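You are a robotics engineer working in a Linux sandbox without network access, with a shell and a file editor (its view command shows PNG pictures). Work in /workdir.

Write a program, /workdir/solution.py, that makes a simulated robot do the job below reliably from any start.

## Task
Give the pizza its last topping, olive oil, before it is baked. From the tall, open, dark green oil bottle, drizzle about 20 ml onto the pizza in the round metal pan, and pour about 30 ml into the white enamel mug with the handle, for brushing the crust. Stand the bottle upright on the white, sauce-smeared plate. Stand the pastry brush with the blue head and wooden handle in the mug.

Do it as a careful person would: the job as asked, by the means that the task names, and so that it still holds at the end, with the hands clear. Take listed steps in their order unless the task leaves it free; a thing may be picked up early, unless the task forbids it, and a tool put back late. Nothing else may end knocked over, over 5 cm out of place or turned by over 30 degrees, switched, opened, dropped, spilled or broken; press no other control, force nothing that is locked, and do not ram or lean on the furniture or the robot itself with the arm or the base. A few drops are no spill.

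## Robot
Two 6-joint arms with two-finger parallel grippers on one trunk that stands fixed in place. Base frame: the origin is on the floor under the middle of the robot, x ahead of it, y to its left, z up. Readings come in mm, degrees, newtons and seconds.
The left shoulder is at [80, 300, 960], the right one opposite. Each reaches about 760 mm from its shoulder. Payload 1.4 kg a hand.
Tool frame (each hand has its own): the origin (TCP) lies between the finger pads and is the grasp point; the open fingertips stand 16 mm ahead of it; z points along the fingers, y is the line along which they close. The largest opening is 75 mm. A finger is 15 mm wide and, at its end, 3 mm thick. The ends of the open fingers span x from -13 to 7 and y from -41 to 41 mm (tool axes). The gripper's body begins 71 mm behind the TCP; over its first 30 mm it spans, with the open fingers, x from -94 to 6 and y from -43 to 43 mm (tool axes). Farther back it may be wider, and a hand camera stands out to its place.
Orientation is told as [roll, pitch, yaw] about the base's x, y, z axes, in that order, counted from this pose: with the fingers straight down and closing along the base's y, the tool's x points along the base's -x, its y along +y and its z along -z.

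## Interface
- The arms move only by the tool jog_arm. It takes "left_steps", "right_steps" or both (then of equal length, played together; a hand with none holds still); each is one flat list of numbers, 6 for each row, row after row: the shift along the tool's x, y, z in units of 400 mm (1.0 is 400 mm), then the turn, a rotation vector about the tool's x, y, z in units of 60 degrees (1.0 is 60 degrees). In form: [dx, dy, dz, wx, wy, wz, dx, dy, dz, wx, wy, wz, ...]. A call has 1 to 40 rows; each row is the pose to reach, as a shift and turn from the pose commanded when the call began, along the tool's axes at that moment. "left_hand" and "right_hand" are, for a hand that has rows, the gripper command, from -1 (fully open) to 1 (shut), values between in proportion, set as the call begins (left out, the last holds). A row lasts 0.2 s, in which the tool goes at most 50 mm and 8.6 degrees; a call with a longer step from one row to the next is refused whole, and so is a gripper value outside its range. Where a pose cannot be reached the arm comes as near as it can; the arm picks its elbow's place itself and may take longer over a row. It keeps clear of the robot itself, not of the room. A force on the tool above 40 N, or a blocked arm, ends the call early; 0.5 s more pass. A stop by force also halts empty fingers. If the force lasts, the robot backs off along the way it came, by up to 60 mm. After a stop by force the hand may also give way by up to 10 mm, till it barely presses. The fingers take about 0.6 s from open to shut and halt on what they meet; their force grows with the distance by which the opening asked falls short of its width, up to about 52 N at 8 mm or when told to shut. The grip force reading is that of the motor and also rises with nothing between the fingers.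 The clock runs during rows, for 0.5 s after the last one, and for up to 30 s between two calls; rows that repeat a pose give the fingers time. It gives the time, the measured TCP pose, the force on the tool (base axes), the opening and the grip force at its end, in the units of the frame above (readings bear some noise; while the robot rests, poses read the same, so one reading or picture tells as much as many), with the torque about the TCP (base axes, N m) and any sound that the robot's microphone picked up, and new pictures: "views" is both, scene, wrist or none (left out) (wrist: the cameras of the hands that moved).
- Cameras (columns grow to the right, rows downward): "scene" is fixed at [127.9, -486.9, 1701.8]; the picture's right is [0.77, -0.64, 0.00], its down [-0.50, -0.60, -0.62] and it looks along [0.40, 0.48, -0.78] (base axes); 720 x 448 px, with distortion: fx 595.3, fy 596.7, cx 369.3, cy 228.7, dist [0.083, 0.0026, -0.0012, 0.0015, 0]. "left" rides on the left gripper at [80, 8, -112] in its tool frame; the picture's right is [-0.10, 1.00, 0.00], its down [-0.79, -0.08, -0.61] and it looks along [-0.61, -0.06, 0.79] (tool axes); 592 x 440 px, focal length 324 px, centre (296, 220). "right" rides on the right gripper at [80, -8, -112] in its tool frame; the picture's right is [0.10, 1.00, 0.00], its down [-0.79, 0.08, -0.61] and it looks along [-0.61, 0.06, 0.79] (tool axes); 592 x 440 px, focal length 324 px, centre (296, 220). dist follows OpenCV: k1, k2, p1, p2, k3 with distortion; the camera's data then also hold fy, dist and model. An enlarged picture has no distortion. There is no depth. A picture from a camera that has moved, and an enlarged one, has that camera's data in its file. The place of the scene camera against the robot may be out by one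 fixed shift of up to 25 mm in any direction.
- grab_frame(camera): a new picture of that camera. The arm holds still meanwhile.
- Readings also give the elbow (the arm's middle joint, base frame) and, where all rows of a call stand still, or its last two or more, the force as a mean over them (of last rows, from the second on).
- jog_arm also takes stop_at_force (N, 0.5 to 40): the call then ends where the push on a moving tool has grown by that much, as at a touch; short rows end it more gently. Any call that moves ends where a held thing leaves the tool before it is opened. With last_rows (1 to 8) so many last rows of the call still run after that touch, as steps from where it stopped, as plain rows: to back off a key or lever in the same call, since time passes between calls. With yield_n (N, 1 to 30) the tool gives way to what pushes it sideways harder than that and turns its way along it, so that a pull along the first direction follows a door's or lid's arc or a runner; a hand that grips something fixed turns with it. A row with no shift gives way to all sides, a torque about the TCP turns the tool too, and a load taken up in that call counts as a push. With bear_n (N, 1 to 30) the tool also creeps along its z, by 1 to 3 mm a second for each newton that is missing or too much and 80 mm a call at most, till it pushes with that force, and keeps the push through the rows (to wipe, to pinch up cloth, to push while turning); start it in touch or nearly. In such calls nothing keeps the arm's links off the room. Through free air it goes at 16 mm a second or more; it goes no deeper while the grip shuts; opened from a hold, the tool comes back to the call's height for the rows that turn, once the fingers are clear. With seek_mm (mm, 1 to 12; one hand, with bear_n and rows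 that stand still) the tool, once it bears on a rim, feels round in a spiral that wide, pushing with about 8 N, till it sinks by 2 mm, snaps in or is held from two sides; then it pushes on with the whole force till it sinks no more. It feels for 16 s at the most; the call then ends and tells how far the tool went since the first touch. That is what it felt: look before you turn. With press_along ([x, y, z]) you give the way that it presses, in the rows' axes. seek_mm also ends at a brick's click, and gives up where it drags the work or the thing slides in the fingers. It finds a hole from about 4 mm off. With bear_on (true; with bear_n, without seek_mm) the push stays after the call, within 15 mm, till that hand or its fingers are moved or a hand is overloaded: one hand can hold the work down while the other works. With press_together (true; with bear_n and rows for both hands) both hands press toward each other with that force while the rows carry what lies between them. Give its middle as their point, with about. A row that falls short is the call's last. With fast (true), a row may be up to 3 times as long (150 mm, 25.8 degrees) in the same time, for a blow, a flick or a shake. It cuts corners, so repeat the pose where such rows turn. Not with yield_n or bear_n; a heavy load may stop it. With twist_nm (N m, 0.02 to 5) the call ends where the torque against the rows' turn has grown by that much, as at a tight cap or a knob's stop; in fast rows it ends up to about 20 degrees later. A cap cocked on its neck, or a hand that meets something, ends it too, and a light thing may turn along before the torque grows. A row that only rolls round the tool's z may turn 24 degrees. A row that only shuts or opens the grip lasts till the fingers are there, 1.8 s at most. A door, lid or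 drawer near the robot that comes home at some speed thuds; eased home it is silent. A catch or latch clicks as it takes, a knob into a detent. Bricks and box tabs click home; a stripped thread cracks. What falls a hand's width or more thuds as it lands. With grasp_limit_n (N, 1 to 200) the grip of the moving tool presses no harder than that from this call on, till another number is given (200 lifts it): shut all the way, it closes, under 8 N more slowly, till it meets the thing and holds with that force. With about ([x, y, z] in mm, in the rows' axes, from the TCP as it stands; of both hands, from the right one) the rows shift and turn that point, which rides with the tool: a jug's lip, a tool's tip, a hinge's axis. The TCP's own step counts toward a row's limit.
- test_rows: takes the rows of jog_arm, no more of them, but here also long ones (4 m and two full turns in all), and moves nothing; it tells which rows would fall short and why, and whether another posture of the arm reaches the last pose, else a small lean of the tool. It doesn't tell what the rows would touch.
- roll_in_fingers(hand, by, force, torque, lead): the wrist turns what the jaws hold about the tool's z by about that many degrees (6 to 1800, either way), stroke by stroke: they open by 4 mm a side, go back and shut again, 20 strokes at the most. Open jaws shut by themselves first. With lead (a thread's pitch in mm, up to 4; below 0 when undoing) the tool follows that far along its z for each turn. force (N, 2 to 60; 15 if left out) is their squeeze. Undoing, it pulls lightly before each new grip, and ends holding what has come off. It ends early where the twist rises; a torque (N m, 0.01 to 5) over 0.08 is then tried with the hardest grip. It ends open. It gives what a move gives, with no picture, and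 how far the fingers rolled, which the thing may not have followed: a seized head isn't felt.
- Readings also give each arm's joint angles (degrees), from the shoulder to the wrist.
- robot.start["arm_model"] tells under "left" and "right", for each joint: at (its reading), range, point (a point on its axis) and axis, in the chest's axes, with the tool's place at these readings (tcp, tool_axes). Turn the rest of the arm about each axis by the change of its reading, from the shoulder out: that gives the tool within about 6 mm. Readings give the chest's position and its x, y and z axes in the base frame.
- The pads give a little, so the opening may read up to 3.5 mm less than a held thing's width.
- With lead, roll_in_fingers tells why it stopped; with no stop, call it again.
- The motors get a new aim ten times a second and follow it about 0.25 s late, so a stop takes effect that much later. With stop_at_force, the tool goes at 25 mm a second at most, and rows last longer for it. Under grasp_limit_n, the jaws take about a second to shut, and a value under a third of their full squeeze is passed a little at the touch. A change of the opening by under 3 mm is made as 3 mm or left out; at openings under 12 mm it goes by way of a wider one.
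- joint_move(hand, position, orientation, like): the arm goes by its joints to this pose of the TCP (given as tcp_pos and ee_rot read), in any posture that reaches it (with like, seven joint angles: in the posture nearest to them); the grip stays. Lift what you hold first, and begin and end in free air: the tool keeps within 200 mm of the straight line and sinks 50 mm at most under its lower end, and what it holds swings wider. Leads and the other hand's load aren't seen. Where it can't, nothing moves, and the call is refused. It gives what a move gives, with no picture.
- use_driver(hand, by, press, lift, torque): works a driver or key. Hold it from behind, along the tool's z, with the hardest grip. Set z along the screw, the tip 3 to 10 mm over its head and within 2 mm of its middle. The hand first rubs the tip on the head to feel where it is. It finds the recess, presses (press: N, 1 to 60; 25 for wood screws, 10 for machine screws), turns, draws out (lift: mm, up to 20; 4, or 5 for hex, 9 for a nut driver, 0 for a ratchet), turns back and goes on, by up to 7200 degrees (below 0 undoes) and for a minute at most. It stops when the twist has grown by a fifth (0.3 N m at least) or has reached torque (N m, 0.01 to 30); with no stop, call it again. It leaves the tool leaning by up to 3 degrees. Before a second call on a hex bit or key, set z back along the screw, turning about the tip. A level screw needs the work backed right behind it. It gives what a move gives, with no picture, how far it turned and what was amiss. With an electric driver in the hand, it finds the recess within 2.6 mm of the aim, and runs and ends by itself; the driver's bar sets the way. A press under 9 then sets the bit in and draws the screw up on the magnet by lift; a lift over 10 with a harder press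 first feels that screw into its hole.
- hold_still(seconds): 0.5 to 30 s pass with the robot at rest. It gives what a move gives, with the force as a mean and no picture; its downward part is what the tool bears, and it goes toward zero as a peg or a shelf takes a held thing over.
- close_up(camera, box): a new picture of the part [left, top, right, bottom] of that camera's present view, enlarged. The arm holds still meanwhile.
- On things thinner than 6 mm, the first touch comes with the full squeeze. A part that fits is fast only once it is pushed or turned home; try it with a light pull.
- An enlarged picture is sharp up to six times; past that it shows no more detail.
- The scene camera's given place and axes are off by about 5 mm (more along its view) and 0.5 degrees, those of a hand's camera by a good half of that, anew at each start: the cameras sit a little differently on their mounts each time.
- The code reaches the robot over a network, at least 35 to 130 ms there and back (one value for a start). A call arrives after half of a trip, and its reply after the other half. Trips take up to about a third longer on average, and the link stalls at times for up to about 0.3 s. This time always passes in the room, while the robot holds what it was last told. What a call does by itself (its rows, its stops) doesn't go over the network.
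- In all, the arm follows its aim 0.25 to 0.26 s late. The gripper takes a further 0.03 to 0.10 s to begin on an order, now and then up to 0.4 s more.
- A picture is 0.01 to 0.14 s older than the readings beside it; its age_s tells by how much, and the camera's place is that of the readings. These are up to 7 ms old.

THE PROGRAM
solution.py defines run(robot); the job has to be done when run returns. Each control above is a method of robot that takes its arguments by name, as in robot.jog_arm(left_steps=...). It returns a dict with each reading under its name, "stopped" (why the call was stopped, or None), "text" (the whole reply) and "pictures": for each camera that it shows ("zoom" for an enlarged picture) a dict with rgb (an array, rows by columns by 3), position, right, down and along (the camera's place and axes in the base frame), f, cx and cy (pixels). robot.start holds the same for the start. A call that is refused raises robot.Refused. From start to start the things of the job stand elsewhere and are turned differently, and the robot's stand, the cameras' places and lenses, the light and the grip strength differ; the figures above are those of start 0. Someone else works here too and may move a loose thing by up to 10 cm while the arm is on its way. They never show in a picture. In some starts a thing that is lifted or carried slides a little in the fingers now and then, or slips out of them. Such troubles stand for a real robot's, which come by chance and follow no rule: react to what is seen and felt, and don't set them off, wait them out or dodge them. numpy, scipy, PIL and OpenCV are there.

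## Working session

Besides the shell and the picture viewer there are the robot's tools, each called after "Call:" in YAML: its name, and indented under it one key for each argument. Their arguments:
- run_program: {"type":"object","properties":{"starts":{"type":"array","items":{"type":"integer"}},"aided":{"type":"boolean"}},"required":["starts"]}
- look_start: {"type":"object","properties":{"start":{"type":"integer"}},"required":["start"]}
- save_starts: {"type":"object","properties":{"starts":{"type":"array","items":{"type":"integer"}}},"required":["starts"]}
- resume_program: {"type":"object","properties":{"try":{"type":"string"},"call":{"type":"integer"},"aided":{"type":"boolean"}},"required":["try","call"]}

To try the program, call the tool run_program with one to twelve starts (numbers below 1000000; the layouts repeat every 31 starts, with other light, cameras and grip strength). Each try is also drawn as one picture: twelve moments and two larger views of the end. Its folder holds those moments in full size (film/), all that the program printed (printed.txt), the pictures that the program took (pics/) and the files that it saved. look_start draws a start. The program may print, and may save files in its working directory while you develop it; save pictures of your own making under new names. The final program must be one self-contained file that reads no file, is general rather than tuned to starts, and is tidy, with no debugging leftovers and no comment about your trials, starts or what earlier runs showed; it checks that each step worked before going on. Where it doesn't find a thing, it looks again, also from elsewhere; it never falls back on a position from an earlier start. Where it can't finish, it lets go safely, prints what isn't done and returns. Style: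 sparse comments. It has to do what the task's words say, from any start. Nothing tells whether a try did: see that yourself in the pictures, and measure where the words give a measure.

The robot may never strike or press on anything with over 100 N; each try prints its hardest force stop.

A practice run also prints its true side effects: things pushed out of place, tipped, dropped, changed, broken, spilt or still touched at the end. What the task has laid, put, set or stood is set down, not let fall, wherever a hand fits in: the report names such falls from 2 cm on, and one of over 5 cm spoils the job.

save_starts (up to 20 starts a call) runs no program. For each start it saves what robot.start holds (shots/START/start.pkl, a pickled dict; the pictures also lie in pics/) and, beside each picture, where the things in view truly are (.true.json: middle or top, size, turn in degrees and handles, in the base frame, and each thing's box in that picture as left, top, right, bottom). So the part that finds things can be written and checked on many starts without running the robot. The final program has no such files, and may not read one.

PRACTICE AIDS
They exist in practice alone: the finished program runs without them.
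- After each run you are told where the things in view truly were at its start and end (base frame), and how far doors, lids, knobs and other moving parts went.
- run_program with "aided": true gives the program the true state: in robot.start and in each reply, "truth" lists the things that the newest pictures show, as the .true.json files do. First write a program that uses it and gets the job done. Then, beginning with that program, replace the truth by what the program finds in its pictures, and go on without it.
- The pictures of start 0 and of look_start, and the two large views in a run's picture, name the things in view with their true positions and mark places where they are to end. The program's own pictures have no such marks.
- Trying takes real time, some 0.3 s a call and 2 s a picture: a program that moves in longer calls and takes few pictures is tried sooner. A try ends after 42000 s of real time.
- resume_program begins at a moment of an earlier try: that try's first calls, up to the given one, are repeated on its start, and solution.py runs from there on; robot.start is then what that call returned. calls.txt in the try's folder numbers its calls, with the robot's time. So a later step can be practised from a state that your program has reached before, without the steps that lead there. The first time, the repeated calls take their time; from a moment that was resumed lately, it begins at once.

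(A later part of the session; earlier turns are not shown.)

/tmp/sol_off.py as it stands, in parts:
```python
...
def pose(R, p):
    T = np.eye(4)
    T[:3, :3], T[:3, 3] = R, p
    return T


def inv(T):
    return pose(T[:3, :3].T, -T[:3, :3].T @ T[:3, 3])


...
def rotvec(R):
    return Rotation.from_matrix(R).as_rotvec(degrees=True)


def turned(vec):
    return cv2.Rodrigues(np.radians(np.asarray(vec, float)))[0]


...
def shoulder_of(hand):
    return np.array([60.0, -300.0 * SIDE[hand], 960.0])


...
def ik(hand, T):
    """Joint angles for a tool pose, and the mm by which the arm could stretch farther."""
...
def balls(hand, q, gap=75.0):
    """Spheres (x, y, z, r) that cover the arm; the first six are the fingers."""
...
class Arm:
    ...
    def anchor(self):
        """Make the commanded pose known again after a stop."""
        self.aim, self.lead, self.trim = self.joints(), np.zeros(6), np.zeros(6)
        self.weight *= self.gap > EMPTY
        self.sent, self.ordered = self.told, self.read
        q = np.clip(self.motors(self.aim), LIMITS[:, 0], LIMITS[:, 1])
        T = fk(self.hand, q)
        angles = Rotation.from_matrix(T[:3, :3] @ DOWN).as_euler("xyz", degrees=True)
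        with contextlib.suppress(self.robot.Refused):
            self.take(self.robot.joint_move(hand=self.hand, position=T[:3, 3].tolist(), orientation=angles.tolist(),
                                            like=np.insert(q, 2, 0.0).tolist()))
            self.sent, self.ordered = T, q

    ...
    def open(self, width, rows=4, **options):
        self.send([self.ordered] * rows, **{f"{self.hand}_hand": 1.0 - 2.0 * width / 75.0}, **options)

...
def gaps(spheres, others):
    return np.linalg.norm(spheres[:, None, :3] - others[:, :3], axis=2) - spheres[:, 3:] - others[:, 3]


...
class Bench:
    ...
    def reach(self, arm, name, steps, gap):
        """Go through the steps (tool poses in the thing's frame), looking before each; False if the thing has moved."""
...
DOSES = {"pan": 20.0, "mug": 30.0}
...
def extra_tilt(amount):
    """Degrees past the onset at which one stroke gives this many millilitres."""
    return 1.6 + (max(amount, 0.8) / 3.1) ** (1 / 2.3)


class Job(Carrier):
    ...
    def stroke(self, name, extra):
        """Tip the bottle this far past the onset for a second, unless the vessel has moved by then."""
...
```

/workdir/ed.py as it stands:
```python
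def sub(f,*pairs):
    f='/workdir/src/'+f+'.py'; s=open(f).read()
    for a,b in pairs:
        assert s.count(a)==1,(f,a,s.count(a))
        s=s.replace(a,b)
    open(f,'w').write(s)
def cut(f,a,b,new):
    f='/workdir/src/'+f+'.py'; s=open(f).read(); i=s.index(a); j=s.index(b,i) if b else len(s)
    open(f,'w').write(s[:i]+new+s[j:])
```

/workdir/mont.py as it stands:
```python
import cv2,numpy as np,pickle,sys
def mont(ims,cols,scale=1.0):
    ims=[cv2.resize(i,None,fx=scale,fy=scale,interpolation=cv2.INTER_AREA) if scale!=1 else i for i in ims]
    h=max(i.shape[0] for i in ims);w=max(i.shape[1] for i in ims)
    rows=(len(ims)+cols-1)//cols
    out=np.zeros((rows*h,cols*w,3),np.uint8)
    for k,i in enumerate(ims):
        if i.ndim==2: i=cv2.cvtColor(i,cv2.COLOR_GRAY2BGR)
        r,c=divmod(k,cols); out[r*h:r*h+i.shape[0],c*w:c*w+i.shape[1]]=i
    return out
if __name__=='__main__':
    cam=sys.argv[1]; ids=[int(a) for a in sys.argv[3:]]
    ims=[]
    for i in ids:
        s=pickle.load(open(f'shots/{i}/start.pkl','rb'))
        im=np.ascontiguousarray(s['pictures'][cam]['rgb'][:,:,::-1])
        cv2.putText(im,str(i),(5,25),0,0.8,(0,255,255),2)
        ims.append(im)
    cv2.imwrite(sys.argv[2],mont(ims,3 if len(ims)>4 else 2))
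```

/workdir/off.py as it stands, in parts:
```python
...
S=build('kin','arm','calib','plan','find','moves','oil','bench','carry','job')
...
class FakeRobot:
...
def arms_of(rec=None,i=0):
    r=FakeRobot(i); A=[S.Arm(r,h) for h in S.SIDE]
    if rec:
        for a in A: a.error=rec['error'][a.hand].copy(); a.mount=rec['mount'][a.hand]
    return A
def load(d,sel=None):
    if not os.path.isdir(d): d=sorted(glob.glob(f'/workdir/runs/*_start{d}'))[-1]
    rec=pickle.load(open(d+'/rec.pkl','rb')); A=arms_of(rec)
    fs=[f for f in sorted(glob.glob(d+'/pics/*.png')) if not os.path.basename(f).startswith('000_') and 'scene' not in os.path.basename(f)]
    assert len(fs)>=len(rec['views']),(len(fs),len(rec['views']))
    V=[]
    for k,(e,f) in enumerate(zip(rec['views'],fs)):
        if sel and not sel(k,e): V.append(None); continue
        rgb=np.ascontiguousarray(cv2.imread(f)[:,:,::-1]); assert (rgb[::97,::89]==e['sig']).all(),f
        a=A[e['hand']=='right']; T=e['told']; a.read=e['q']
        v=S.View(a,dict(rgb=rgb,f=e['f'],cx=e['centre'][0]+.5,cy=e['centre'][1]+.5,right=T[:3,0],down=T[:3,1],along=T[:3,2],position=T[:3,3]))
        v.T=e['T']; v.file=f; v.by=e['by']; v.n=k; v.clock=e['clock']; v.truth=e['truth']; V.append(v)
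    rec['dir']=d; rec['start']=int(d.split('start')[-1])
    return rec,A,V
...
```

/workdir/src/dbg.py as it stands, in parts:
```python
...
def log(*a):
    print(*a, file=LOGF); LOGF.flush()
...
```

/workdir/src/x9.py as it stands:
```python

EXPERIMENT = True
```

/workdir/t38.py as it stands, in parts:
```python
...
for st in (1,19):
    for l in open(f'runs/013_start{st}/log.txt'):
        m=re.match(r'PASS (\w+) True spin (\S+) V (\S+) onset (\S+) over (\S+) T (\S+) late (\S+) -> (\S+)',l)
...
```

View /workdir/v/a.png

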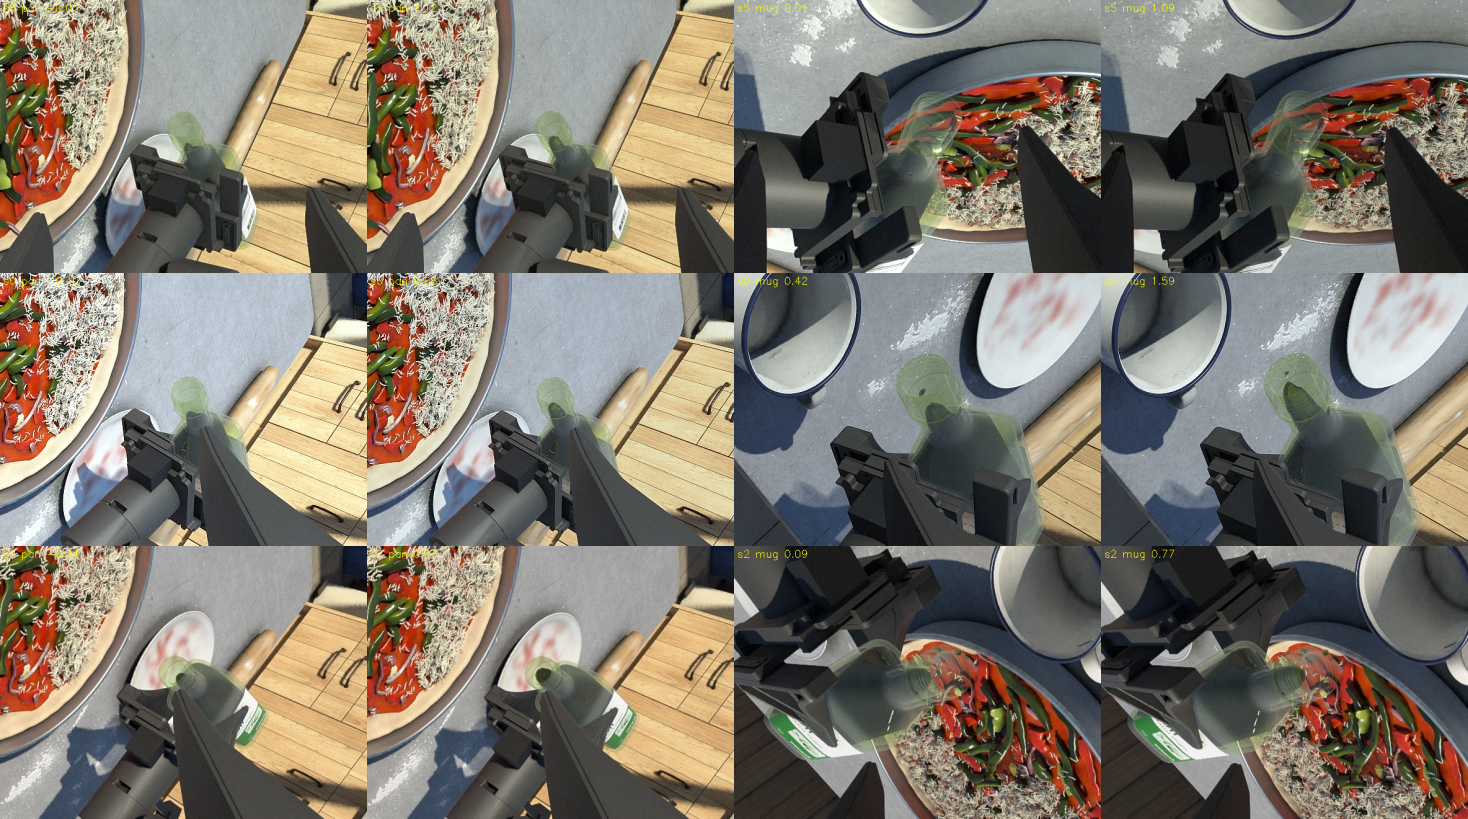

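```bash
cd /workdir; cat t51.py; ls runs | tr '\n' ' '; cat > t55.py <<'E'
from off import *
import re
rows=[]
for d in sorted(glob.glob('runs/01[2-9]_start*')+glob.glob('runs/02*_start*')):
    if not os.path.exists(d+'/rec.pkl'): continue
    rec=pickle.load(open(d+'/rec.pkl','rb')); st=[k for t,n,k in rec['notes'] if t=='stroke']
    L=[l for l in open(d+'/log.txt') if l.startswith('measure') and 'RAISED' not in l]
    if not L or not st: continue
    m=re.findall(r'array\(\[([^\]]*)\]',L[-1]); am=[float(x) for g in m[:2] for x in g.replace(',',' ').split()]
    for i,(k,a) in enumerate(zip(st,am)):
        if 'late' not in k or 'after' not in k: continue
        sl=S.rotvec((S.inv(k['inside'])@(st[i+1]['inside'] if i+1<len(st) else k['inside']))[:3,:3])[1]
        rows.append((d[5:],k['name'],k['extra'],k['late'],k['after'],a,k['extra']-S.extra_tilt(a),90-abs(k['spin']),sl))
G={}
for r in rows: G.setdefault(r[:2],[]).append(r)
X=[];Y=[]
for g,rs in G.items():
    print(g,'skew %d'%rs[0][7],' | '.join('l%.2f a%.2f %.1fml o%.2f s%.1f'%(r[3],r[4],r[5],r[6],r[8]) for r in rs))
    for a,b in zip(rs,rs[1:]): X.append([b[3]-a[3],b[4]-a[4]]); Y.append(b[6]-a[6])
X=np.array(X);Y=np.array(Y); print(len(Y),'sd',Y.std(),'slope',(X[:,0]@Y)/(X[:,0]@X[:,0]),'sd late',X[:,0].std(), np.linalg.lstsq(X,Y,rcond=None)[0]*100)
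E
python t55.py
```

```text
import numpy as np,itertools
rng=np.random.default_rng(0); N=40000
et=lambda a:1.6+(np.maximum(a,.8)/3.1)**(1/2.3)
def sim(first,share,lastmax,under,stop,g1,g2,noise):
    r=np.random.default_rng(1); s=r.normal(-.03,.2,N); bias=np.zeros(N); out=[]; n=np.zeros(N); g0=r.normal(0,.6,N)
    for v,D in (('pan',20.),('mug',30.)):
        off=s+r.normal(0,.2,N); tot=np.zeros(N); meas=np.zeros(N); k=0; gl=g0.copy()
        for k in range(9):
            w=D-meas; go=w>stop*(D/20)**.5
            aim=np.where(w<lastmax,w-under,w*(first if (k==0 and v=='pan') else share))
            ex=et(aim)+bias; e=r.standard_t(5,N)*noise*.8
            a=3.1*np.maximum(ex-off-e-1.6,0)**2.3*go; tot+=a; gl=np.where(go,r.normal(0,.6,N),gl); m=np.where(go,tot+gl-g0,meas); am=m-meas; meas=m; n+=go
            bias=np.where(go,bias+(g1 if k==0 else g2)*(ex-et(am)-bias),bias)
        g0=gl; out.append(tot/D-1)
    e=np.maximum(abs(out[0]),abs(out[1])); return (e>.15).mean(),(e>.2).mean(),(e>.3).mean(),n.mean(),np.mean(out[0]),np.mean(out[1])
for noise in (.15,.3):
    print('now',np.round(sim(.37,.52,9.5,0,2.5,.6,.6,noise),3))
R=[]
for p in itertools.product((.37,.45),(.45,.55),(5,7,9.5),(0,1,2),(2,2.5,3),(.7,),(.4,)):
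    a,b=sim(*p,.15),sim(*p,.3); m=(np.array(a)+b)/2; R.append((m[1]+m[2]+.3*m[0]+.015*m[3],p,np.round(a,3),np.round(b,3)))
for r in sorted(R,key=lambda r:r[0])[:10]: print(*r)
003_start0 004_start0 004_start1 004_start19 004_start3 005_start0 006_start0 007_start0 008_start0 008_start1 008_start19 009_start24 009_start26 009_start9 010_start0 010_start1 010_start19 011_start0 011_start1 011_start19 012_start0 012_start1 012_start19 012_start20 013_start0 013_start1 013_start19 013_start20 014_start0 014_start19 014_start20 014_start24 014_start26 014_start5 015_start0 015_start2 015_start20 015_start24 015_start26 015_start5 ('014_start0', 'pan') skew 0 l1.43 a1.80 8.8ml o-0.11 s3.3 | l0.37 a0.13 12.4ml o-0.58 s0.0
('014_start0', 'mug') skew 15 l0.81 a0.53 11.2ml o-0.10 s0.0 | l1.29 a0.47 13.6ml o-0.46 s0.5 | l1.27 a0.53 0.1ml o0.33 s0.0
('014_start19', 'pan') skew 0 l0.92 a1.01 6.1ml o0.12 s0.0 | l0.30 a0.24 6.4ml o0.15 s0.0 | l0.77 a0.77 10.7ml o-0.13 s0.0
('014_start19', 'mug') skew 15 l0.41 a-0.07 9.2ml o0.39 s0.0 | l0.70 a0.15 9.8ml o0.30 s-0.0 | l0.71 a0.41 7.0ml o0.15 s0.0 | l0.80 a0.37 5.7ml o0.03 s0.0
('014_start20', 'pan') skew 0 l1.32 a1.75 9.4ml o-0.16 s0.6 | l0.63 a0.41 11.5ml o-0.58 s0.0
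('014_start20', 'mug') skew 8 l0.58 a0.43 12.6ml o-0.21 s-2.8 | l0.04 a-0.41 9.9ml o-0.34 s0.7 | l0.14 a-0.03 11.2ml o-0.60 s0.0
('014_start26', 'pan') skew 8 l0.93 a0.58 5.1ml o0.22 s0.4
('014_start5', 'pan') skew 0 l1.29 a0.97 7.3ml o0.01 s-0.0 | l0.45 a0.56 4.0ml o0.27 s0.0 | l1.03 a0.48 13.3ml o-0.15 s0.0
('014_start5', 'mug') skew 15 l0.33 a0.07 13.1ml o0.12 s0.0 | l0.36 a0.07 7.4ml o0.17 s0.0 | l0.40 a-0.09 8.4ml o0.21 s0.0
('015_start0', 'pan') skew 0 l1.56 a1.57 9.3ml o-0.15 s-0.1 | l1.01 a1.14 6.0ml o-0.14 s0.0 | l1.16 a1.33 3.9ml o-0.03 s0.0
('015_start0', 'mug') skew 15 l0.79 a0.19 12.7ml o0.11 s0.3 | l1.13 a0.22 9.2ml o0.02 s0.5 | l0.74 a0.42 8.5ml o-0.01 s0.0
('015_start2', 'pan') skew 0 l0.63 a0.62 16.7ml o-0.62 s0.0 | l0.47 a0.64 7.4ml o-0.80 s0.0
('015_start2', 'mug') skew 8 l0.17 a-0.29 9.2ml o-0.21 s0.1 | l-0.10 a-0.47 11.4ml o-0.42 s0.0 | l-0.04 a-0.94 13.2ml o-0.66 s0.0
('015_start20', 'pan') skew 0 l1.01 a0.90 6.6ml o0.07 s0.2 | l0.94 a1.25 7.6ml o-0.01 s0.0 | l1.08 a0.85 6.7ml o-0.08 s0.0
('015_start20', 'mug') skew 8 l-1.17 a-1.61 6.7ml o0.58 s-1.7 | l-1.39 a-1.91 18.5ml o-0.04 s0.0 | l-0.80 a-1.43 13.5ml o-0.57 s0.0
('015_start24', 'pan') skew 0 l0.68 a0.27 11.2ml o-0.29 s0.0 | l0.37 a0.34 7.9ml o-0.10 s0.0
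('015_start26', 'pan') skew 8 l1.53 a2.04 4.4ml o0.30 s-0.3 | l1.03 a1.17 8.5ml o0.14 s0.2 | l1.32 a1.09 6.0ml o0.26 s0.0
('015_start26', 'mug') skew 15 l0.81 a0.12 21.0ml o-0.06 s0.0 | l0.59 a0.47 12.0ml o-0.16 s0.0
('015_start5', 'pan') skew 8 l1.73 a0.98 15.5ml o-0.55 s-0.5 | l1.13 a0.73 6.0ml o-0.48 s0.0
('015_start5', 'mug') skew 15 l0.46 a-0.09 9.4ml o-0.02 s0.0 | l0.59 a0.23 9.5ml o-0.09 s0.0 | l0.54 a-0.11 6.8ml o-0.22 s0.0 | l0.53 a0.09 3.0ml o-0.01 s0.0
34 sd 0.2594649616959379 slope -0.01815188101291379 sd late 0.40339805247319244 [-31.6  33.2]
```

```bash
cd /workdir; grep -l -i "mug" t*.py | tr '\n' ' '; echo; for f in x4 x5 x6 x7; do echo "# $f"; grep -v "^\s*$" src/$f.py | cut -c1-140 | tail -n 12; done; ls runs/015_start0; python - <<'E'
import pickle
r=pickle.load(open('runs/015_start0/rec.pkl','rb'))
for t in r['truth']: print(t)
E
```

```text
t16.py t17.py t18.py t19.py t21.py t22.py t23.py t25.py t27.py t28.py t29.py t3.py t38.py t39.py t41.py t42.py t51.py t52.py t7.py t8.py t9.py 
# x4
                    path = sp.route(a.aim, q)
                    if not path: continue
                    a.follow(path, rest=1); m0 = a.miss(); a.settle(); log(name, m0, a.miss(), a.aim - a.joints())
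                    note('shot', name=name)
                    if zoom == 1:
                        for dz in (-75, 75): a.look(at + [0, 0, dz], 2.2)
                    else: a.look(at, zoom)
                    used.append(d)
                    if len(used) >= n: break
            a.follow(sp.route(a.aim, REST))
    finally:
        dump(arms)
# x5
        job.survey(); log('table', job.table, {n: pz(T) for n, T in job.at.items()})
        job.take_bottle(); job.gauge()
        job.pour('pan', 2, 10); job.gauge()
        job.pour('mug', 3, 10); job.gauge()
        job.put_bottle()
        eye = job.arms[0]; job.watch(eye, job.sight('mug'), (55.0, 5.0), (250.0, 30.0)); eye.look(job.sight('mug') - 40 * UP, 2.0)
        job.put_brush()
        for a in job.arms: job.travel(a, REST)
    except Failure as e:
        print('FAIL', e)
    finally:
        dump(job.arms)
# x6
    else: globals()[name] = g
pz = lambda T: None if T is None else np.r_[T[:3, 3], heading_of(T[:, 0])]
traced(None, 'fit_bottle', lambda a, r: (pz(r[0]), round(r[1], 2)))
traced(None, 'find_brush', lambda a, r: (pz(r[0]), round(r[1], 2)))
traced(None, 'fit_held', lambda a, r: (note('gauge', B=a[2], labels=a[3], C=r[0], sp=REC['arm'].spheres(REC['arm'].aim)[7:]) or '', apply(in
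traced(None, 'oil_level')
traced(Bench, 'recognise', lambda a, r: (a[1], pz(r)))
traced(Bench, 'watch', lambda a, r: (a[1].hand, r, a[1].aim))
traced(Arm, 'settle', lambda a, r: (a[0].hand, a[0].clock, a[0].tool()[:3, 3], a[0].miss()))
traced(Arm, 'glide', lambda a, r: (a[0].hand, a[0].clock, a[0].tool()[:3, 3], a[0].miss()))
traced(Arm, 'open', lambda a, r: (a[0].hand, a[0].clock, a[0].gap, a[0].miss()))
traced(Arm, 'weigh', lambda a, r: a[0].weight)
# x7
                on = onset_tilt(V, tip.spin)
                ok = job.pour(name, tip, at, on + over, seconds, (0, 1, -1, .5, -.5)[n])
                W = volume_under(UP, job.gauge())
                log('PASS', name, ok, 'spin %d V %.1f onset %.2f over %.1f T %.1f late %.2f -> %.1f' % (tip.spin, V, on, over, seconds, job.
        job.put_bottle()
        eye = job.arms[0]; job.watch(eye, job.sight('mug'), (55.0, 5.0), (250.0, 30.0)); eye.look(job.sight('mug') - 40 * UP, 2.0)
        job.put_brush()
        for a in job.arms: job.travel(a, REST)
    except Failure as e:
        print('FAIL', e)
    finally:
        dump(job.arms)
calls.txt
film
film.png
log.txt
pics
printed.txt
rec.pkl
solution.py
{'name': 'olive oil bottle', 'centre': [688.0, -259.0, 890.0], 'size': [62.0, 62.0, 288.0], 'yaw': -85.0, 'tilt': 0, 'foot_top_z': [746.0, 1034.0]}
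{'name': 'pizza pan', 'centre': [691.0, 57.0, 763.0], 'size': [362.0, 362.0, 46.0], 'yaw': 90.0, 'tilt': 0, 'foot_top_z': [740.0, 786.0]}
{'name': 'enamel mug', 'centre': [405.0, -54.0, 780.0], 'size': [118.0, 86.0, 80.0], 'yaw': -98.0, 'tilt': 0, 'foot_top_z': [740.0, 820.0], 'handles': [[397.0, -110.0, 791.0]]}
{'name': 'side plate', 'centre': [682.0, -250.0, 750.0], 'size': [200.0, 197.0, 20.0], 'yaw': -179.0, 'tilt': 0, 'foot_top_z': [740.0, 760.0]}
{'name': 'pastry brush', 'centre': [408.0, -77.0, 826.0], 'size': [206.0, 36.0, 11.0], 'yaw': 93.0, 'tilt': 50, 'foot_top_z': [743.0, 909.0], 'handles': [[410.0, -102.0, 855.0]]}
{'name': 'large glass bowl', 'centre': [440.0, 580.0, 779.0], 'size': [181.0, 179.0, 78.0], 'yaw': 90.0, 'tilt': 0, 'foot_top_z': [740.0, 818.0]}
```

```bash
cd /workdir; for f in t38 t39 t41; do echo "# $f"; cut -c1-200 $f.py | head -n 14; done; grep -h -E "PASS|oil_level" runs/013_start0/log.txt | cut -c1-120 | head -30
```

```text
# t38
import numpy as np,re,glob
from scipy.optimize import least_squares
D=[]
for st in (1,19):
    for l in open(f'runs/013_start{st}/log.txt'):
        m=re.match(r'PASS (\w+) True spin (\S+) V (\S+) onset (\S+) over (\S+) T (\S+) late (\S+) -> (\S+)',l)
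        if m and float(m[5])>0: D.append((2*(st==19)+(m[1]=='mug'),float(m[5]),float(m[6]),float(m[8])))
def sim(over,T,p,d,ramp=.6,back=.8):
    C,n,V0,tau=p; t=np.arange(0,T+3,.02); u=np.interp(t,[0,.8,.8+ramp,.8+ramp+T,.8+ramp+T+back],[over-10,over-2.5,over,over,over-10]); u=np.convolve(np.r_[[u[0]]*14,u],np.ones(15)/15,'valid')
    g=0;x=-9
    for a in u:
        x+=(a-x)*min(1,.02/max(tau,.02)); g+=.02*C*max(0,x-d-max(0,g-V0)/37)**n
    return max(0,g-V0)
for name,fix in (('free',{}),('V0=0',{2:0}),('n1.5',{1:1.5,3:0}),('n2.5',{1:2.5,3:0}),('n2.5 V0=0',{1:2.5,2:0})):
# t39
from t27 import *
for i in range(31):
    w=world(i); D=Dry(i,w); J=D.J; out=[]
    arm=J.arms[0 if i in(24,26) else 1]; sp=J.space(arm,S.LOW,['bottle'],alone=True)
    for pitch in (23.,16.):
      g=S.side_grip(pitch)
      with S.holding(arm,S.inv(g),S.BOTTLE_BALLS,8.9,108.):
        for name in('pan','mug'):
            o=list(S.tipping_options(sp,name,J.at[name][:3,3],S.inv(g),84.)); r=[]
            for sk in (0,15):
                b=S.choose([(c-abs(abs(t.spin)-90)/200-(t.spot[2]-865)*(1/70-1/250),f,t) for c,f,t in o if abs(abs(t.spin)-90)==sk])
                r.append('%5.2f@%d'%(b[0],b[1].spot[2]-740) if b else '    -    ')
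            out.append(' '.join(r))
    print('%2d'%i,*out,sep=' | ',flush=True)
# t41
from off import *
def profile(v,foot,r=40.):
    foot,sh=S.fit_rim('mug',[v],foot,0.3)
    eye=v.T[:3,3]; zs=np.arange(-4,40,.25); out=[]
    for z in zs:
        P=S.ring(foot+z*S.UP,r,180); t=(78-z)/(eye[2]-P[:,2]); X=P+(eye-P)*t[:,None]
        ok=(np.linalg.norm((X-foot)[:,:2],axis=1)<36)&(((P-foot)[:,:2]@S.unit((foot-eye)[:2]))>34)
        out.append(S.sample(v.rgb.astype(np.float32).mean(2),v.project(P[ok])).mean() if ok.sum()>3 else np.nan)
    return foot,sh,zs,np.array(out)
if __name__=='__main__':
  for d in ('runs/013_start1','runs/013_start19'):
    rec,A,V=load(d); c=np.r_[mugc(truth(rec['start'])['enamel mug']),740]
    for v in V:
        if np.linalg.norm(v.T[:3,3]-c)<480 and S.sample(v.free,v.project(c[None]+[0,0,60]))[0]>.9:
oil_level 151.76298815614678 n26
oil_level 151.50663205425687 n30
PASS pan True spin -75 V 432.4 onset 83.36 over -1.0 T 1.0 late 1.04 -> 0.8
oil_level 150.22588476536706 n34
PASS pan True spin -75 V 431.7 onset 83.38 over 2.5 T 1.0 late 1.00 -> 3.9
oil_level 142.82710829642207 n38
PASS pan True spin -75 V 427.8 onset 83.49 over 3.5 T 1.0 late 1.35 -> 22.3
oil_level 136.93374371190632 n42
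PASS pan True spin -75 V 405.6 onset 84.10 over 3.5 T 1.0 late 1.36 -> 17.7
oil_level 130.1021625790965 n46
PASS pan True spin -75 V 387.8 onset 84.57 over 3.5 T 2.0 late 0.93 -> 20.5
oil_level 129.60508176129764 n50
PASS mug True spin -60 V 367.3 onset 85.25 over 2.5 T 1.0 late 0.69 -> 1.5
oil_level 130.0194334953394 n54
PASS mug True spin -60 V 365.8 onset 85.28 over 3.5 T 1.0 late 0.93 -> -1.2
```

```bash
cd /workdir; cat t41.py | tail -n 8; python t41.py 2>&1 | tail -n 12; grep -h "PASS" runs/013_start1/log.txt runs/013_start19/log.txt | grep mug | cut -c1-100
```

```text
  for d in ('runs/013_start1','runs/013_start19'):
    rec,A,V=load(d); c=np.r_[mugc(truth(rec['start'])['enamel mug']),740]
    for v in V:
        if np.linalg.norm(v.T[:3,3]-c)<480 and S.sample(v.free,v.project(c[None]+[0,0,60]))[0]>.9:
            f0=S.rim_candidates('mug',[v],c,20,1)[0][0]
            foot,sh,zs,p=profile(v,f0)
            if sh>.6 and np.isfinite(p[20]):
                g=np.gradient(p); i=np.nanargmax(abs(g)); print(d[-7:],v.n,v.by[1:3],'%.2f'%sh,(foot-c),'rise %.0f'%np.degrees(np.arcsin(S.unit(v.T[:3,3]-c)[2])),'edge z %.1f step %.1f'%(zs[i],g[i]))
start19 46 ['still_there', 'hover'] 0.77 [-13.9  -3.1   0.4] rise 55 edge z 0.5 step -1.9
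start19 47 ['still_there', 'pour'] 0.73 [-13.8  -3.1   0.4] rise 55 edge z 0.2 step -1.9
start19 50 ['still_there', 'hover'] 0.79 [-14.1  -2.9   0.4] rise 55 edge z 0.2 step -1.4
start19 51 ['still_there', 'pour'] 0.82 [-14.3  -2.9   0.4] rise 55 edge z 0.5 step -1.3
start19 54 ['still_there', 'hover'] 0.80 [-14.3  -2.8   0.4] rise 55 edge z -1.0 step 1.6
start19 55 ['still_there', 'pour'] 0.77 [-14.2  -2.8   0.4] rise 55 edge z -1.0 step 1.6
start19 58 ['still_there', 'hover'] 0.78 [-13.9  -2.9   0.4] rise 55 edge z 7.2 step 3.4
start19 59 ['still_there', 'pour'] 0.78 [-13.8  -2.9   0.4] rise 55 edge z 7.2 step 3.8
start19 62 ['still_there', 'hover'] 0.77 [-14.1  -2.6   0.4] rise 55 edge z 11.5 step 4.0
start19 63 ['still_there', 'pour'] 0.77 [-14.2  -2.6   0.4] rise 55 edge z 11.5 step 4.1
start19 67 ['<module>', '_run_code'] 0.90 [-13.7  -2.7   0.8] rise 60 edge z 15.5 step 8.4
start19 72 ['still_there', 'hover'] 0.90 [-17.1   4.3   0.5] rise 53 edge z 15.5 step 2.6
PASS mug True spin -60 V 358.2 onset 85.47 over 2.5 T 1.0 late 0.53 -> 3.2
PASS mug True spin -60 V 355.1 onset 85.55 over 3.5 T 1.0 late 0.50 -> 13.7
PASS mug True spin -60 V 341.3 onset 85.89 over 3.5 T 1.0 late 0.48 -> 12.0
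PASS mug True spin -60 V 329.3 onset 86.18 over 4.5 T 0.6 late 0.48 -> 22.8
PASS mug True spin -60 V 306.5 onset 86.74 over 3.0 T 3.0 late 0.38 -> 24.3
PASS mug True spin -60 V 427.7 onset 83.66 over 2.5 T 1.0 late 0.38 -> 2.0
PASS mug True spin -60 V 425.7 onset 83.72 over 3.5 T 1.0 late 0.69 -> 13.0
PASS mug True spin -60 V 412.7 onset 84.08 over 3.5 T 1.0 late 0.61 -> 12.7
PASS mug True spin -60 V 400.0 onset 84.41 over 4.5 T 0.6 late 0.79 -> 23.2
PASS mug True spin -60 V 376.8 onset 85.01 over 3.0 T 3.0 late 0.60 -> 19.8
```

```bash
cd /workdir; cat > t56.py <<'E'
import numpy as np,itertools
N=20000
et=lambda a:1.6+(np.maximum(a,.8)/3.1)**(1/2.3)
def sim(first,share,least,stop,g,drift,noise):
    r=np.random.default_rng(1); s=r.normal(-.1,.25,N); bias=np.zeros(N); out=[]; n=np.zeros(N); g0=r.normal(0,.5,N)
    for v,D in (('pan',20.),('mug',30.)):
        off=s+r.normal(.2*(v=='mug'),.2,N); tot=np.zeros(N); meas=np.zeros(N); gl=g0.copy()
        for k in range(9):
            w=D-meas; go=w>stop*(D/20)**.5
            aim=np.maximum(least,w*(first if (k==0) else share))
            ex=et(aim)+bias; e=r.standard_t(5,N)*noise*.78; off=off+(k>0)*r.normal(-.11,noise*.7,N)
            a=3.1*np.maximum(ex-off-e-1.6,0)**2.3*go; tot+=a; gl=np.where(go,r.normal(0,.5,N),gl); m=np.where(go,tot+gl-g0,meas); am=m-meas; meas=m; n+=go
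            bias=np.where(go,bias+g*(ex-et(am)-bias)-drift,bias)
        g0=gl; out.append(tot/D-1)
    e=np.maximum(abs(out[0]),abs(out[1])); return (e>.15).mean(),(e>.2).mean(),(e>.3).mean(),n.mean(),np.mean(out[0]),np.mean(out[1])
R=[]
for p in itertools.product((.3,.36,.45),(.4,.5,.6),(2,3),(2,2.5,3),(.6,.8),(0.05,.12)):
    a,b=sim(*p,.11),sim(*p,.22); m=(np.array(a)+b)/2; R.append((round(m[1]+m[2]+.3*m[0]+.015*m[3],3),p,np.round(a,3),np.round(b,3)))
for r in sorted(R,key=lambda r:r[0])[:8]: print(*r)
E
python t56.py
```

```text
0.218 (0.3, 0.5, 2, 2.5, 0.6, 0.12) [ 5.200e-02  7.000e-03  2.000e-03  8.746e+00 -5.200e-02 -5.400e-02] [ 1.54e-01  7.50e-02  3.40e-02  8.38e+00 -6.00e-03 -2.50e-02]
0.22 (0.36, 0.5, 2, 2.5, 0.6, 0.12) [ 5.400e-02  9.000e-03  3.000e-03  8.483e+00 -5.000e-02 -5.400e-02] [ 1.560e-01  7.900e-02  3.600e-02  8.126e+00 -4.000e-03 -2.500e-02]
0.223 (0.3, 0.4, 2, 2.5, 0.8, 0.12) [ 5.400e-02  6.000e-03  1.000e-03  9.957e+00 -5.600e-02 -5.400e-02] [ 0.139  0.064  0.028  9.35  -0.017 -0.028]
0.224 (0.3, 0.5, 2, 2.5, 0.8, 0.12) [ 5.300e-02  7.000e-03  2.000e-03  8.314e+00 -5.200e-02 -4.900e-02] [ 1.690e-01  9.000e-02  4.000e-02  7.892e+00 -3.000e-03 -1.500e-02]
0.225 (0.3, 0.5, 2, 2, 0.6, 0.12) [ 2.40e-02  6.00e-03  2.00e-03  9.27e+00 -2.90e-02 -3.50e-02] [ 0.144  0.084  0.037  8.82   0.014 -0.009]
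0.225 (0.36, 0.4, 2, 2.5, 0.8, 0.12) [ 5.7e-02  9.0e-03  3.0e-03  9.6e+00 -5.4e-02 -5.3e-02] [ 0.143  0.068  0.031  9.007 -0.014 -0.028]
0.225 (0.36, 0.5, 2, 2.5, 0.8, 0.12) [ 5.600e-02  1.000e-02  3.000e-03  8.046e+00 -5.000e-02 -4.900e-02] [ 0.173  0.092  0.041  7.627 -0.    -0.016]
0.226 (0.3, 0.4, 2, 2.5, 0.6, 0.12) [ 5.2000e-02  6.0000e-03  2.0000e-03  1.0466e+01 -5.6000e-02 -5.6000e-02] [ 0.135  0.058  0.026  9.933 -0.019 -0.034]
```

```bash
cd /workdir; python - <<'E'
from ed import sub
sub('job',("if wanted < 2.5:","if wanted < 0.1 * DOSES[name]:"),
("""                share = 1.0 if wanted < 9.5 else 0.52 if self.strokes["pan"] else 0.37
                self.stroke(name, extra_tilt(share * wanted) + self.bias)""","""                share = 0.5 if self.strokes[name] else 0.37
                self.stroke(name, extra_tilt(max(2.5, share * wanted)) + self.bias)"""),
("self.bias += 0.6 * (extra - extra_tilt(amount) - self.bias)","self.bias += 0.7 * (extra - extra_tilt(amount) - self.bias) - 0.08"),
("for _ in range(16):","for _ in range(20):"))
E
echo; echo "
EXPERIMENT = False" > src/x9.py
cat > t57.py <<'E'
from off import *
rec=pickle.load(open('runs/015_start24/rec.pkl','rb')); A=arms_of(rec); n=0
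for i,(name,k,r) in enumerate(rec['calls']):
    if 'out of reach' in r.get('text',''):
        n+=1
        if n<3:
            print(i,r['text'][:700]); print(len(k['left_steps'])//6, r['left_joint angles'], r['right_joint angles']); 
            p=rec['calls'][i-1][2]
            for j in range(i-1,0,-1):
                if 'left_joint angles' in rec['calls'][j][2]: print('before',rec['calls'][j][2]['left_joint angles']); break
print(A[0].error)
E
python t57.py; grep -n -m3 -B6 -A2 "recover" runs/015_start24/log.txt | cut -c1-170 | head -30; cat runs/015_start24/printed.txt | head -5
```

```text
96 clock: 243.3
left_tcp_pos: [264.9, 309.4, 920.1]
left_ee_rot: [54.0, -15.8, -46.1]
left_ft_force: [-0.4, 1.3, -4.5]
left_ft_torque: [-0.18, 0.11, -0.09]
left_finger_gap: 61.6
left_gripper_force: 50.7
left_joint angles: [38.7, -30.1, 0.0, 156.0, 29.1, 141.4, -11.5]
left_elbow: [-27.9, 370.0, 1188.0]
left hand out of reach, approached as far as the arm can: row 30 (row 30: the arm would meet the robot's body; short by 8.0 mm and 3.0 degrees)
right_tcp_pos: [292.9, 63.8, 1008.3]
right_ee_rot: [-42.5, -2.5, 149.3]
right_ft_force: [0.4, -1.1, 0.8]
right_ft_torque: [0.0, 0.11, 0.01]
right_finger_gap: 75.0
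right_gripper_force: 0.1
right_joint angles: [63.6, 0.1, 0.0, 112.1, 25.3, 91.1, -85.1]
right
38 [38.7, -30.1, 0.0, 156.0, 29.1, 141.4, -11.5] [63.6, 0.1, 0.0, 112.1, 25.3, 91.1, -85.1]
before [-31.2, -72.4, 0.0, 153.1, 30.3, 53.0, -12.9]
142 clock: 366.1
left_tcp_pos: [267.2, 308.5, 925.8]
left_ee_rot: [51.0, -24.8, -45.7]
left_ft_force: [-0.1, -0.8, -4.0]
left_ft_torque: [-0.24, 0.03, 0.01]
left_finger_gap: 61.9
left_gripper_force: 50.6
left_joint angles: [35.2, -40.2, 0.0, 158.1, 26.9, 135.7, -13.8]
left_elbow: [-63.2, 387.1, 1162.0]
left hand out of reach, approached as far as the arm can: row 25 (row 25: the arm would meet the robot's body; short by 3.0 mm and 1.0 degrees)
right_tcp_pos: [266.4, 61.2, 1014.8]
right_ee_rot: [-35.6, -2.3, 140.9]
right_ft_force: [1.1, 0.4, -0.1]
right_ft_torque: [-0.05, 0.05, -0.02]
right_finger_gap: 75.0
right_gripper_force: 0.0
right_joint angles: [69.6, 3.7, 0.0, 102.6, 39.1, 98.9, -73.4]
ri
38 [35.2, -40.2, 0.0, 158.1, 26.9, 135.7, -13.8] [69.6, 3.7, 0.0, 102.6, 39.1, 98.9, -73.4]
before [-30.6, -74.1, 0.0, 156.7, 28.2, 54.4, -13.1]
[ 0.1  0.4  0.1  3.2  0.9 -3.1 -0.3 -0.1  0.1 -2.8  2.3 -2.4  1.7 -0.7  0.4]
57-set_down ('bottle', array([ 296.3, -172.5,  740.7,  103. ]), [([305.0, -180.0, 884.0], 102.0, 0)]) n41 c115 cpu0.1
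58-put_back None n41 c115 cpu0.3
59-open ('left', 289.8, 74.6, array([ 0.5, -3.6,  6.7])) n41 c116 cpu0.0
60-open ('left', 293.9, 74.6, array([ 2.9, -2.7,  3.4])) n41 c118 cpu0.0
61-open ('right', 295.2, 75.0, array([-1.4, -0.6,  0.1])) n41 c119 cpu0.0
62-open ('right', 296.6, 75.0, array([-1.4, -0.6,  0.1])) n41 c120 cpu0.0
63:recover None n41 c121 cpu0.3
64-watch ('right', True, array([ 91.3, -58.8, 126.7,  79.5, 124.5,  56.2])) n41 c122 cpu2.2
65-fit_bottle (array([ 295.8, -175.7,  742.2,  105.5]), np.float64(0.39)) n43 c125 cpu0.5
--
94-set_down ('bottle', array([ 294.8, -176.2,  743.7,  105.5]), [([304.0, -183.0, 884.0], 103.0, 0)]) n50 c161 cpu0.1
95-put_back None n50 c161 cpu0.2
96-open ('left', 411.3, 74.8, array([ 2.9, -3.9,  8.4])) n50 c162 cpu0.0
97-open ('left', 415.4, 74.8, array([ 0.9, -1.2,  3.9])) n50 c164 cpu0.0
98-open ('right', 416.7, 75.0, array([-1. , -0.8, -3.1])) n50 c165 cpu0.0
99-open ('right', 418.1, 75.0, array([-1. , -0.8, -3.1])) n50 c166 cpu0.0
100:recover None n50 c167 cpu0.3
101-watch ('right', True, array([  6.4, -67.3, 124.9,  74.6,  88.5, -18.4])) n50 c168 cpu1.8
102-fit_bottle (array([ 293.4, -177. ,  742.7,  106.2]), np.float64(0.32)) n52 c171 cpu0.5
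--
131-set_down ('bottle', array([ 292.1, -179.1,  739.4,  102.5]), [([301.0, -187.0, 884.0], 103.0, 0)]) n59 c208 cpu0.1
132-put_back None n59 c208 cpu0.3
133-open ('left', 529.7, 74.6, array([ 2.3, -4.2,  8.7])) n59 c209 cpu0.0
134-open ('left', 533.8, 74.6, array([ 1.4, -1.9,  4.2])) n59 c211 cpu0.0
135-open ('right', 535.1, 75.0, array([-0.3, -1.6, -4. ])) n59 c212 cpu0.0
136-open ('right', 536.5, 75.0, array([-0.3, -1.6, -4. ])) n59 c213 cpu0.0
137:recover None n59 c214 cpu0.4
138-watch ('right', True, array([-28.9, -59.2, 123. ,  84.8,  61. , -52.2])) n59 c215 cpu2.1
139-fit_bottle (array([ 290.9, -179.4,  740.9,  104. ]), np.float64(0.36)) n61 c218 cpu0.5
pan: 19.1 ml of oil
Trouble: the left arm was halted: a pose is out of reach
Trouble: the left arm was halted: a pose is out of reach
Trouble: the left arm was halted: a pose is out of reach
Trouble: the left arm was halted: a pose is out of reach
```

```bash
cd /workdir; cat t27.py; cat t52.py; cat all27.sh; nproc
```

```text
"""Kinematic dry run of the job with true poses."""
from t22 import *
import traceback
class Dry:
    def __init__(s,i,w,err=None):
        s.w=w; J=s.J=S.Job(FakeRobot(0)); J.table=740.; s.ev=[]; s.low=99; s.t=0; s.gap=[999,999]; s.V=430.; s.slide=0
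        J.at=dict(pan=S.shifted(w['pan']),plate=S.shifted(w['plate']),mug=S.shifted(w['mug']),bottle=w['B'],brush=w['K'])
        J.clutter=lambda p:np.zeros(len(p))
        J.recognise=lambda n,v,h,m=None:J.at[n]
        J.picture=lambda *a,**k:None
        def fit_held(score,views,B,*a):
            return B@S.shifted([0,0,-s.slide]),.9
        S.fit_held=fit_held
        def lvl(*a):
            if J.unbooked: s.V-=3.1*(J.unbooked[1]-1.6)**2.3
            return s.V
        S.oil_level=lvl; vu=S.__dict__.setdefault('_vu',S.volume_under); S.volume_under=lambda up,h:h if up is S.UP else vu(up,h)
        class P:
            def __init__(*a):pass
            score=None
        S.Print=P; S.fit_held_brush=lambda v,t,K,g:K; S.brush_in_mug=lambda *a:True
        for a in J.arms:
            if err is not None: a.error=err[a.hand]
            a.aim=S.REST.copy(); a.ordered=a.motors(a.aim)
            def send(orders,a=a,**k):
                a.ordered=orders[-1]; s.t+=.6+.2*len(orders); o=J.other(a); so=S.balls(o.hand,o.ordered,o.gap)
                for q in orders[::2]:
                    g=S.gaps(S.balls(a.hand,q,a.gap),so).min(); s.gap[0]=min(s.gap[0],g)
                if f'{a.hand}_hand' in k:
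                    g=(1-k[f'{a.hand}_hand'])*37.5; z=a.pose_at(a.aim)[2,3]
                    a.gap=g if g>1 else 15 if z<800 else 61 if z<930 else 27
            a.send=send; a.joints=lambda a=a:a.aim; a.tool=lambda a=a:a.pose_at(a.aim); a.weigh=lambda:None; a.look=None; a.settle=lambda *x,**k:None
            a.miss=lambda:np.array([0,0,-9.])
        for n in ('shift','watch','reach','put_back','hover'):
            def wrap(*x,f=getattr(J,n),n=n,**k):
                b=dict(J.at); t=time.time(); r=f(*x,**k)
                if n=='shift': m=x[0]; s.ev.append(f"shift {m}:{r} {(J.at[m]-b[m])[:2,3].round()} {S.angle(J.at[m],b[m]):.0f}")
                elif n=='reach':
                    T=x[2][-1]; s.ev.append(f"{x[0].hand[0]}{T[2,3]:.0f}p{np.degrees(np.arcsin(-T[2,2])):.0f}")
                elif n=='put_back': s.ev.append('back%.0f'%np.linalg.norm((J.at['bottle']-J.home)[:2,3]))
                elif n=='hover':
                    p=r[1][1]
                    if isinstance(p,S.Tipping): s.ev.append('%s%.0f,%.0f,%.0f'%(x[0][0],np.linalg.norm((p.spot-J.at[x[0]][:3,3])[:2]),p.heading,p.spin))
                elif not r: s.ev.append('NOWATCH')
                return r
            setattr(J,n,wrap)
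if __name__=='__main__':
  seed=int(sys.argv[1]); rng=np.random.default_rng(seed); S.print=lambda *a:None
  if os.environ.get('GH'): S.GRIP_HEIGHT=float(os.environ['GH'])
  errs=[pickle.load(open(f,'rb'))['error'] for f in glob.glob('runs/01[3-9]*/rec.pkl')]
  for i in [int(a) for a in sys.argv[2:]] or range(31):
    w=world(i)
    if seed>1:
        k=rng.choice(['B','K','K','B','mug','plate'])
        for _ in range(100):
            d=S.rz(rng.uniform(0,360))[:,0]*rng.uniform(50,100); n=S.shifted(d)@w[k] if k in 'BK' else w[k]+d
            R=dict(B=45,K=60,mug=60,plate=100,pan=182); P=lambda v:v[:2,3] if v.ndim==2 else v[:2]
            if all(np.linalg.norm(P(n)-P(w[o]))>R[k]+R[o] for o in R if o!=k) and (i==26 or P(n)[0]>w['pan'][0]-360): w[k]=n; print(k,d[:2].round(),end=' '); break
    D=Dry(i,w,errs[rng.integers(len(errs))] if seed else None); t=time.time(); D.slide=float(os.environ.get('SL',0))
    try:
        D.J.dose('pan'); D.J.dose('mug'); D.J.put_bottle(); D.J.put_brush(); D.J.rest(); r='ok'
    except S.Failure as e: r='FAIL '+str(e)
    print(i,r,*D.ev,'gap %.0f sim %.0f cpu %.0f'%(D.gap[0],D.t,time.time()-t),flush=True)
from t27 import *
S.print=lambda *a:None
i=int(sys.argv[1]); w=world(i); print({k:(v[:2,3] if v.ndim==2 else v[:2]).round() for k,v in w.items()},S.heading_of(w['K'][:,0]))
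D=Dry(i,w); J=D.J
vp=S.viewpoints
def vp2(space,target,rise,far,headings=None,hidden=(),seed=0):
    t=time.time(); n=0
    for q in vp(space,target,rise,far,headings,hidden,seed):
        n+=1
        if time.time()-t>1: print('   vp',space.arm.hand,n,q,'t%.1f'%(time.time()-t))
        yield q
    print('   vp end',space.arm.hand,n,target,'t%.1f'%(time.time()-t))
S.viewpoints=vp2
ch=S.choose
def ch2(o):
    r=ch(o)
    if r and isinstance(r[1],S.Tipping) and J.holder: print('tip',round(r[0],2),r[1].spot,r[1].heading,r[1].spin,J.holder.solve(r[1].at(85,1)@S.inv(J.inside))[0])
    return r
S.choose=ch2
try:
    J.dose('pan'); J.dose('mug'); J.put_bottle(); J.put_brush(); J.rest()
except S.Failure as e: traceback.print_exc(limit=-4); print([a.aim for a in J.arms])
print(*D.ev)
#!/bin/bash
(timeout 570 python t27.py $1 $(seq 0 2 30) > /tmp/a.txt 2>&1 & timeout 570 python t27.py $1 $(seq 1 2 29) > /tmp/b.txt 2>&1; wait); cat /tmp/a.txt /tmp/b.txt | cut -c1-${2:-220}
2
```

```bash
cd /workdir; cat > t57.py <<'E'
from off import *
import re
def orders(rec):
    """(call, hand, q list, reply) for every jog"""
    sent={h:None for h in S.SIDE}; st=FakeRobot(rec['start']).start
    def told(r,h): return S.pose(S.Rotation.from_euler('xyz',r[h+'_ee_rot'],degrees=True).as_matrix()@S.DOWN,r[h+'_tcp_pos'])
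    sent={h:told(st,h) for h in S.SIDE}
    for i,(name,k,r) in enumerate(rec['calls']):
        if name=='joint_move': sent[k['hand']]=S.pose(S.Rotation.from_euler('xyz',k['orientation'],degrees=True).as_matrix()@S.DOWN,k['position'])
        if name=='jog_arm':
            h='left' if 'left_steps' in k else 'right'; R=np.reshape(k[h+'_steps'],(-1,6))
            P=[sent[h]@S.pose(S.turned(x[3:]*60),x[:3]*400) for x in R]; sent[h]=P[-1]
            yield i,h,[S.ik(h,T)[0] for T in P],r
def parts(h,q,gap):
    s=S.balls(h,q,gap); p,r=s[:,:3],s[:,3]
    stand=np.linalg.norm(np.maximum(abs(p[:-3]-S.STAND)-S.STAND_HALF,0),axis=1)-r[:-3]
    pole=np.hypot(p[:,0]+50,p[:,1])-r-40; g=S.gaps(s[:-10],s[-4:])
    sh=np.linalg.norm(p[:-7]-S.shoulder_of(h),axis=1)-r[:-7]
    return 'stand %.0f(%d) pole %.0f(%d) self %.0f%s shoulder %.0f(%d)'%(stand.min(),stand.argmin(),pole.min(),pole.argmin(),g.min(),np.unravel_index(g.argmin(),g.shape),sh.min(),sh.argmin())
if __name__=='__main__':
  rec=pickle.load(open('runs/015_start24/rec.pkl','rb')); rec['start']=24; n=0
  for i,h,Q,r in orders(rec):
    if 'out of reach' in r['text']:
        m=re.search(r'out of reach.*',r['text'])[0]; print(i,m[40:170]); rows=[int(x) for x in re.findall(r'row (\d+)',m)]; n+=1
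        for j in ([rows[0]-1] if n>1 else range(20,38,3)): print('  ',j+1,Q[j],parts(h,Q[j],62).replace('np.int64',''))
E
python t57.py
```

```text
96 rm can: row 30 (row 30: the arm would meet the robot's body; short by 8.0 mm and 3.0 degrees)
   21 [ 27.6 -54.1 150.9  30.2 128.8 -19. ] stand 93(16) pole 228(20) self 36((16), (1)) shoulder 69(16)
   24 [ 32.9 -46.7 153.1  29.8 137.2 -18.3] stand 86(16) pole 224(19) self 28((16), (1)) shoulder 62(16)
   27 [ 36.9 -37.  155.   28.4 144.1 -16.6] stand 70(5) pole 218(20) self 22((16), (1)) shoulder 56(16)
   30 [ 39.8 -25.3 154.9  27.8 149.8 -11.2] stand 56(5) pole 210(20) self 19((16), (1)) shoulder 50(16)
   33 [ 42.1 -13.6 154.3  28.2 154.6  -4. ] stand 47(5) pole 204(20) self 21((16), (1)) shoulder 45(16)
   36 [ 43.1  -8.6 154.1  28.3 156.7  -0.8] stand 40(11) pole 202(20) self 22((16), (1)) shoulder 43(16)
142 rm can: row 25 (row 25: the arm would meet the robot's body; short by 3.0 mm and 1.0 degrees)
   25 [ 35.4 -38.7 157.5  23.9 141.4 -16.5] stand 63(16) pole 220(20) self 29((16), (1)) shoulder 54(16)
189 rm can: row 25 (row 25: the arm would meet the robot's body; short by 4.0 mm and 2.0 degrees)
   25 [ 34.  -39.3 159.   22.  140.9 -17.9] stand 59(16) pole 221(20) self 32((16), (1)) shoulder 54(16)
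235 rm can: row 25 (row 25: the arm would meet the robot's body; short by 6.0 mm and 3.0 degrees)
   25 [ 34.7 -39.8 158.4  23.3 141.1 -17.3] stand 61(16) pole 221(20) self 30((16), (1)) shoulder 53(16)
286 rm can: row 26 (row 26: the arm would meet the robot's body; short by 8.0 mm and 4.0 degrees)
   26 [ 35.1 -35.2 159.   21.7 143.1 -16.9] stand 57(16) pole 219(20) self 31((16), (1)) shoulder 53(16)
333 rm can: row 28 (row 28: the arm would meet the robot's body; short by 3.0 mm and 1.0 degrees)
   28 [ 37.9 -33.  155.2  29.7 146.7 -13.5] stand 61(5) pole 215(20) self 17((16), (1)) shoulder 50(16)
379 rm can: row 24 (row 24: the arm would meet the robot's body; short by 6.0 mm and 3.0 degrees)
   24 [ 33.5 -42.8 157.5  25.4 139.5 -16.5] stand 65(16) pole 223(20) self 28((16), (1)) shoulder 52(16)
```

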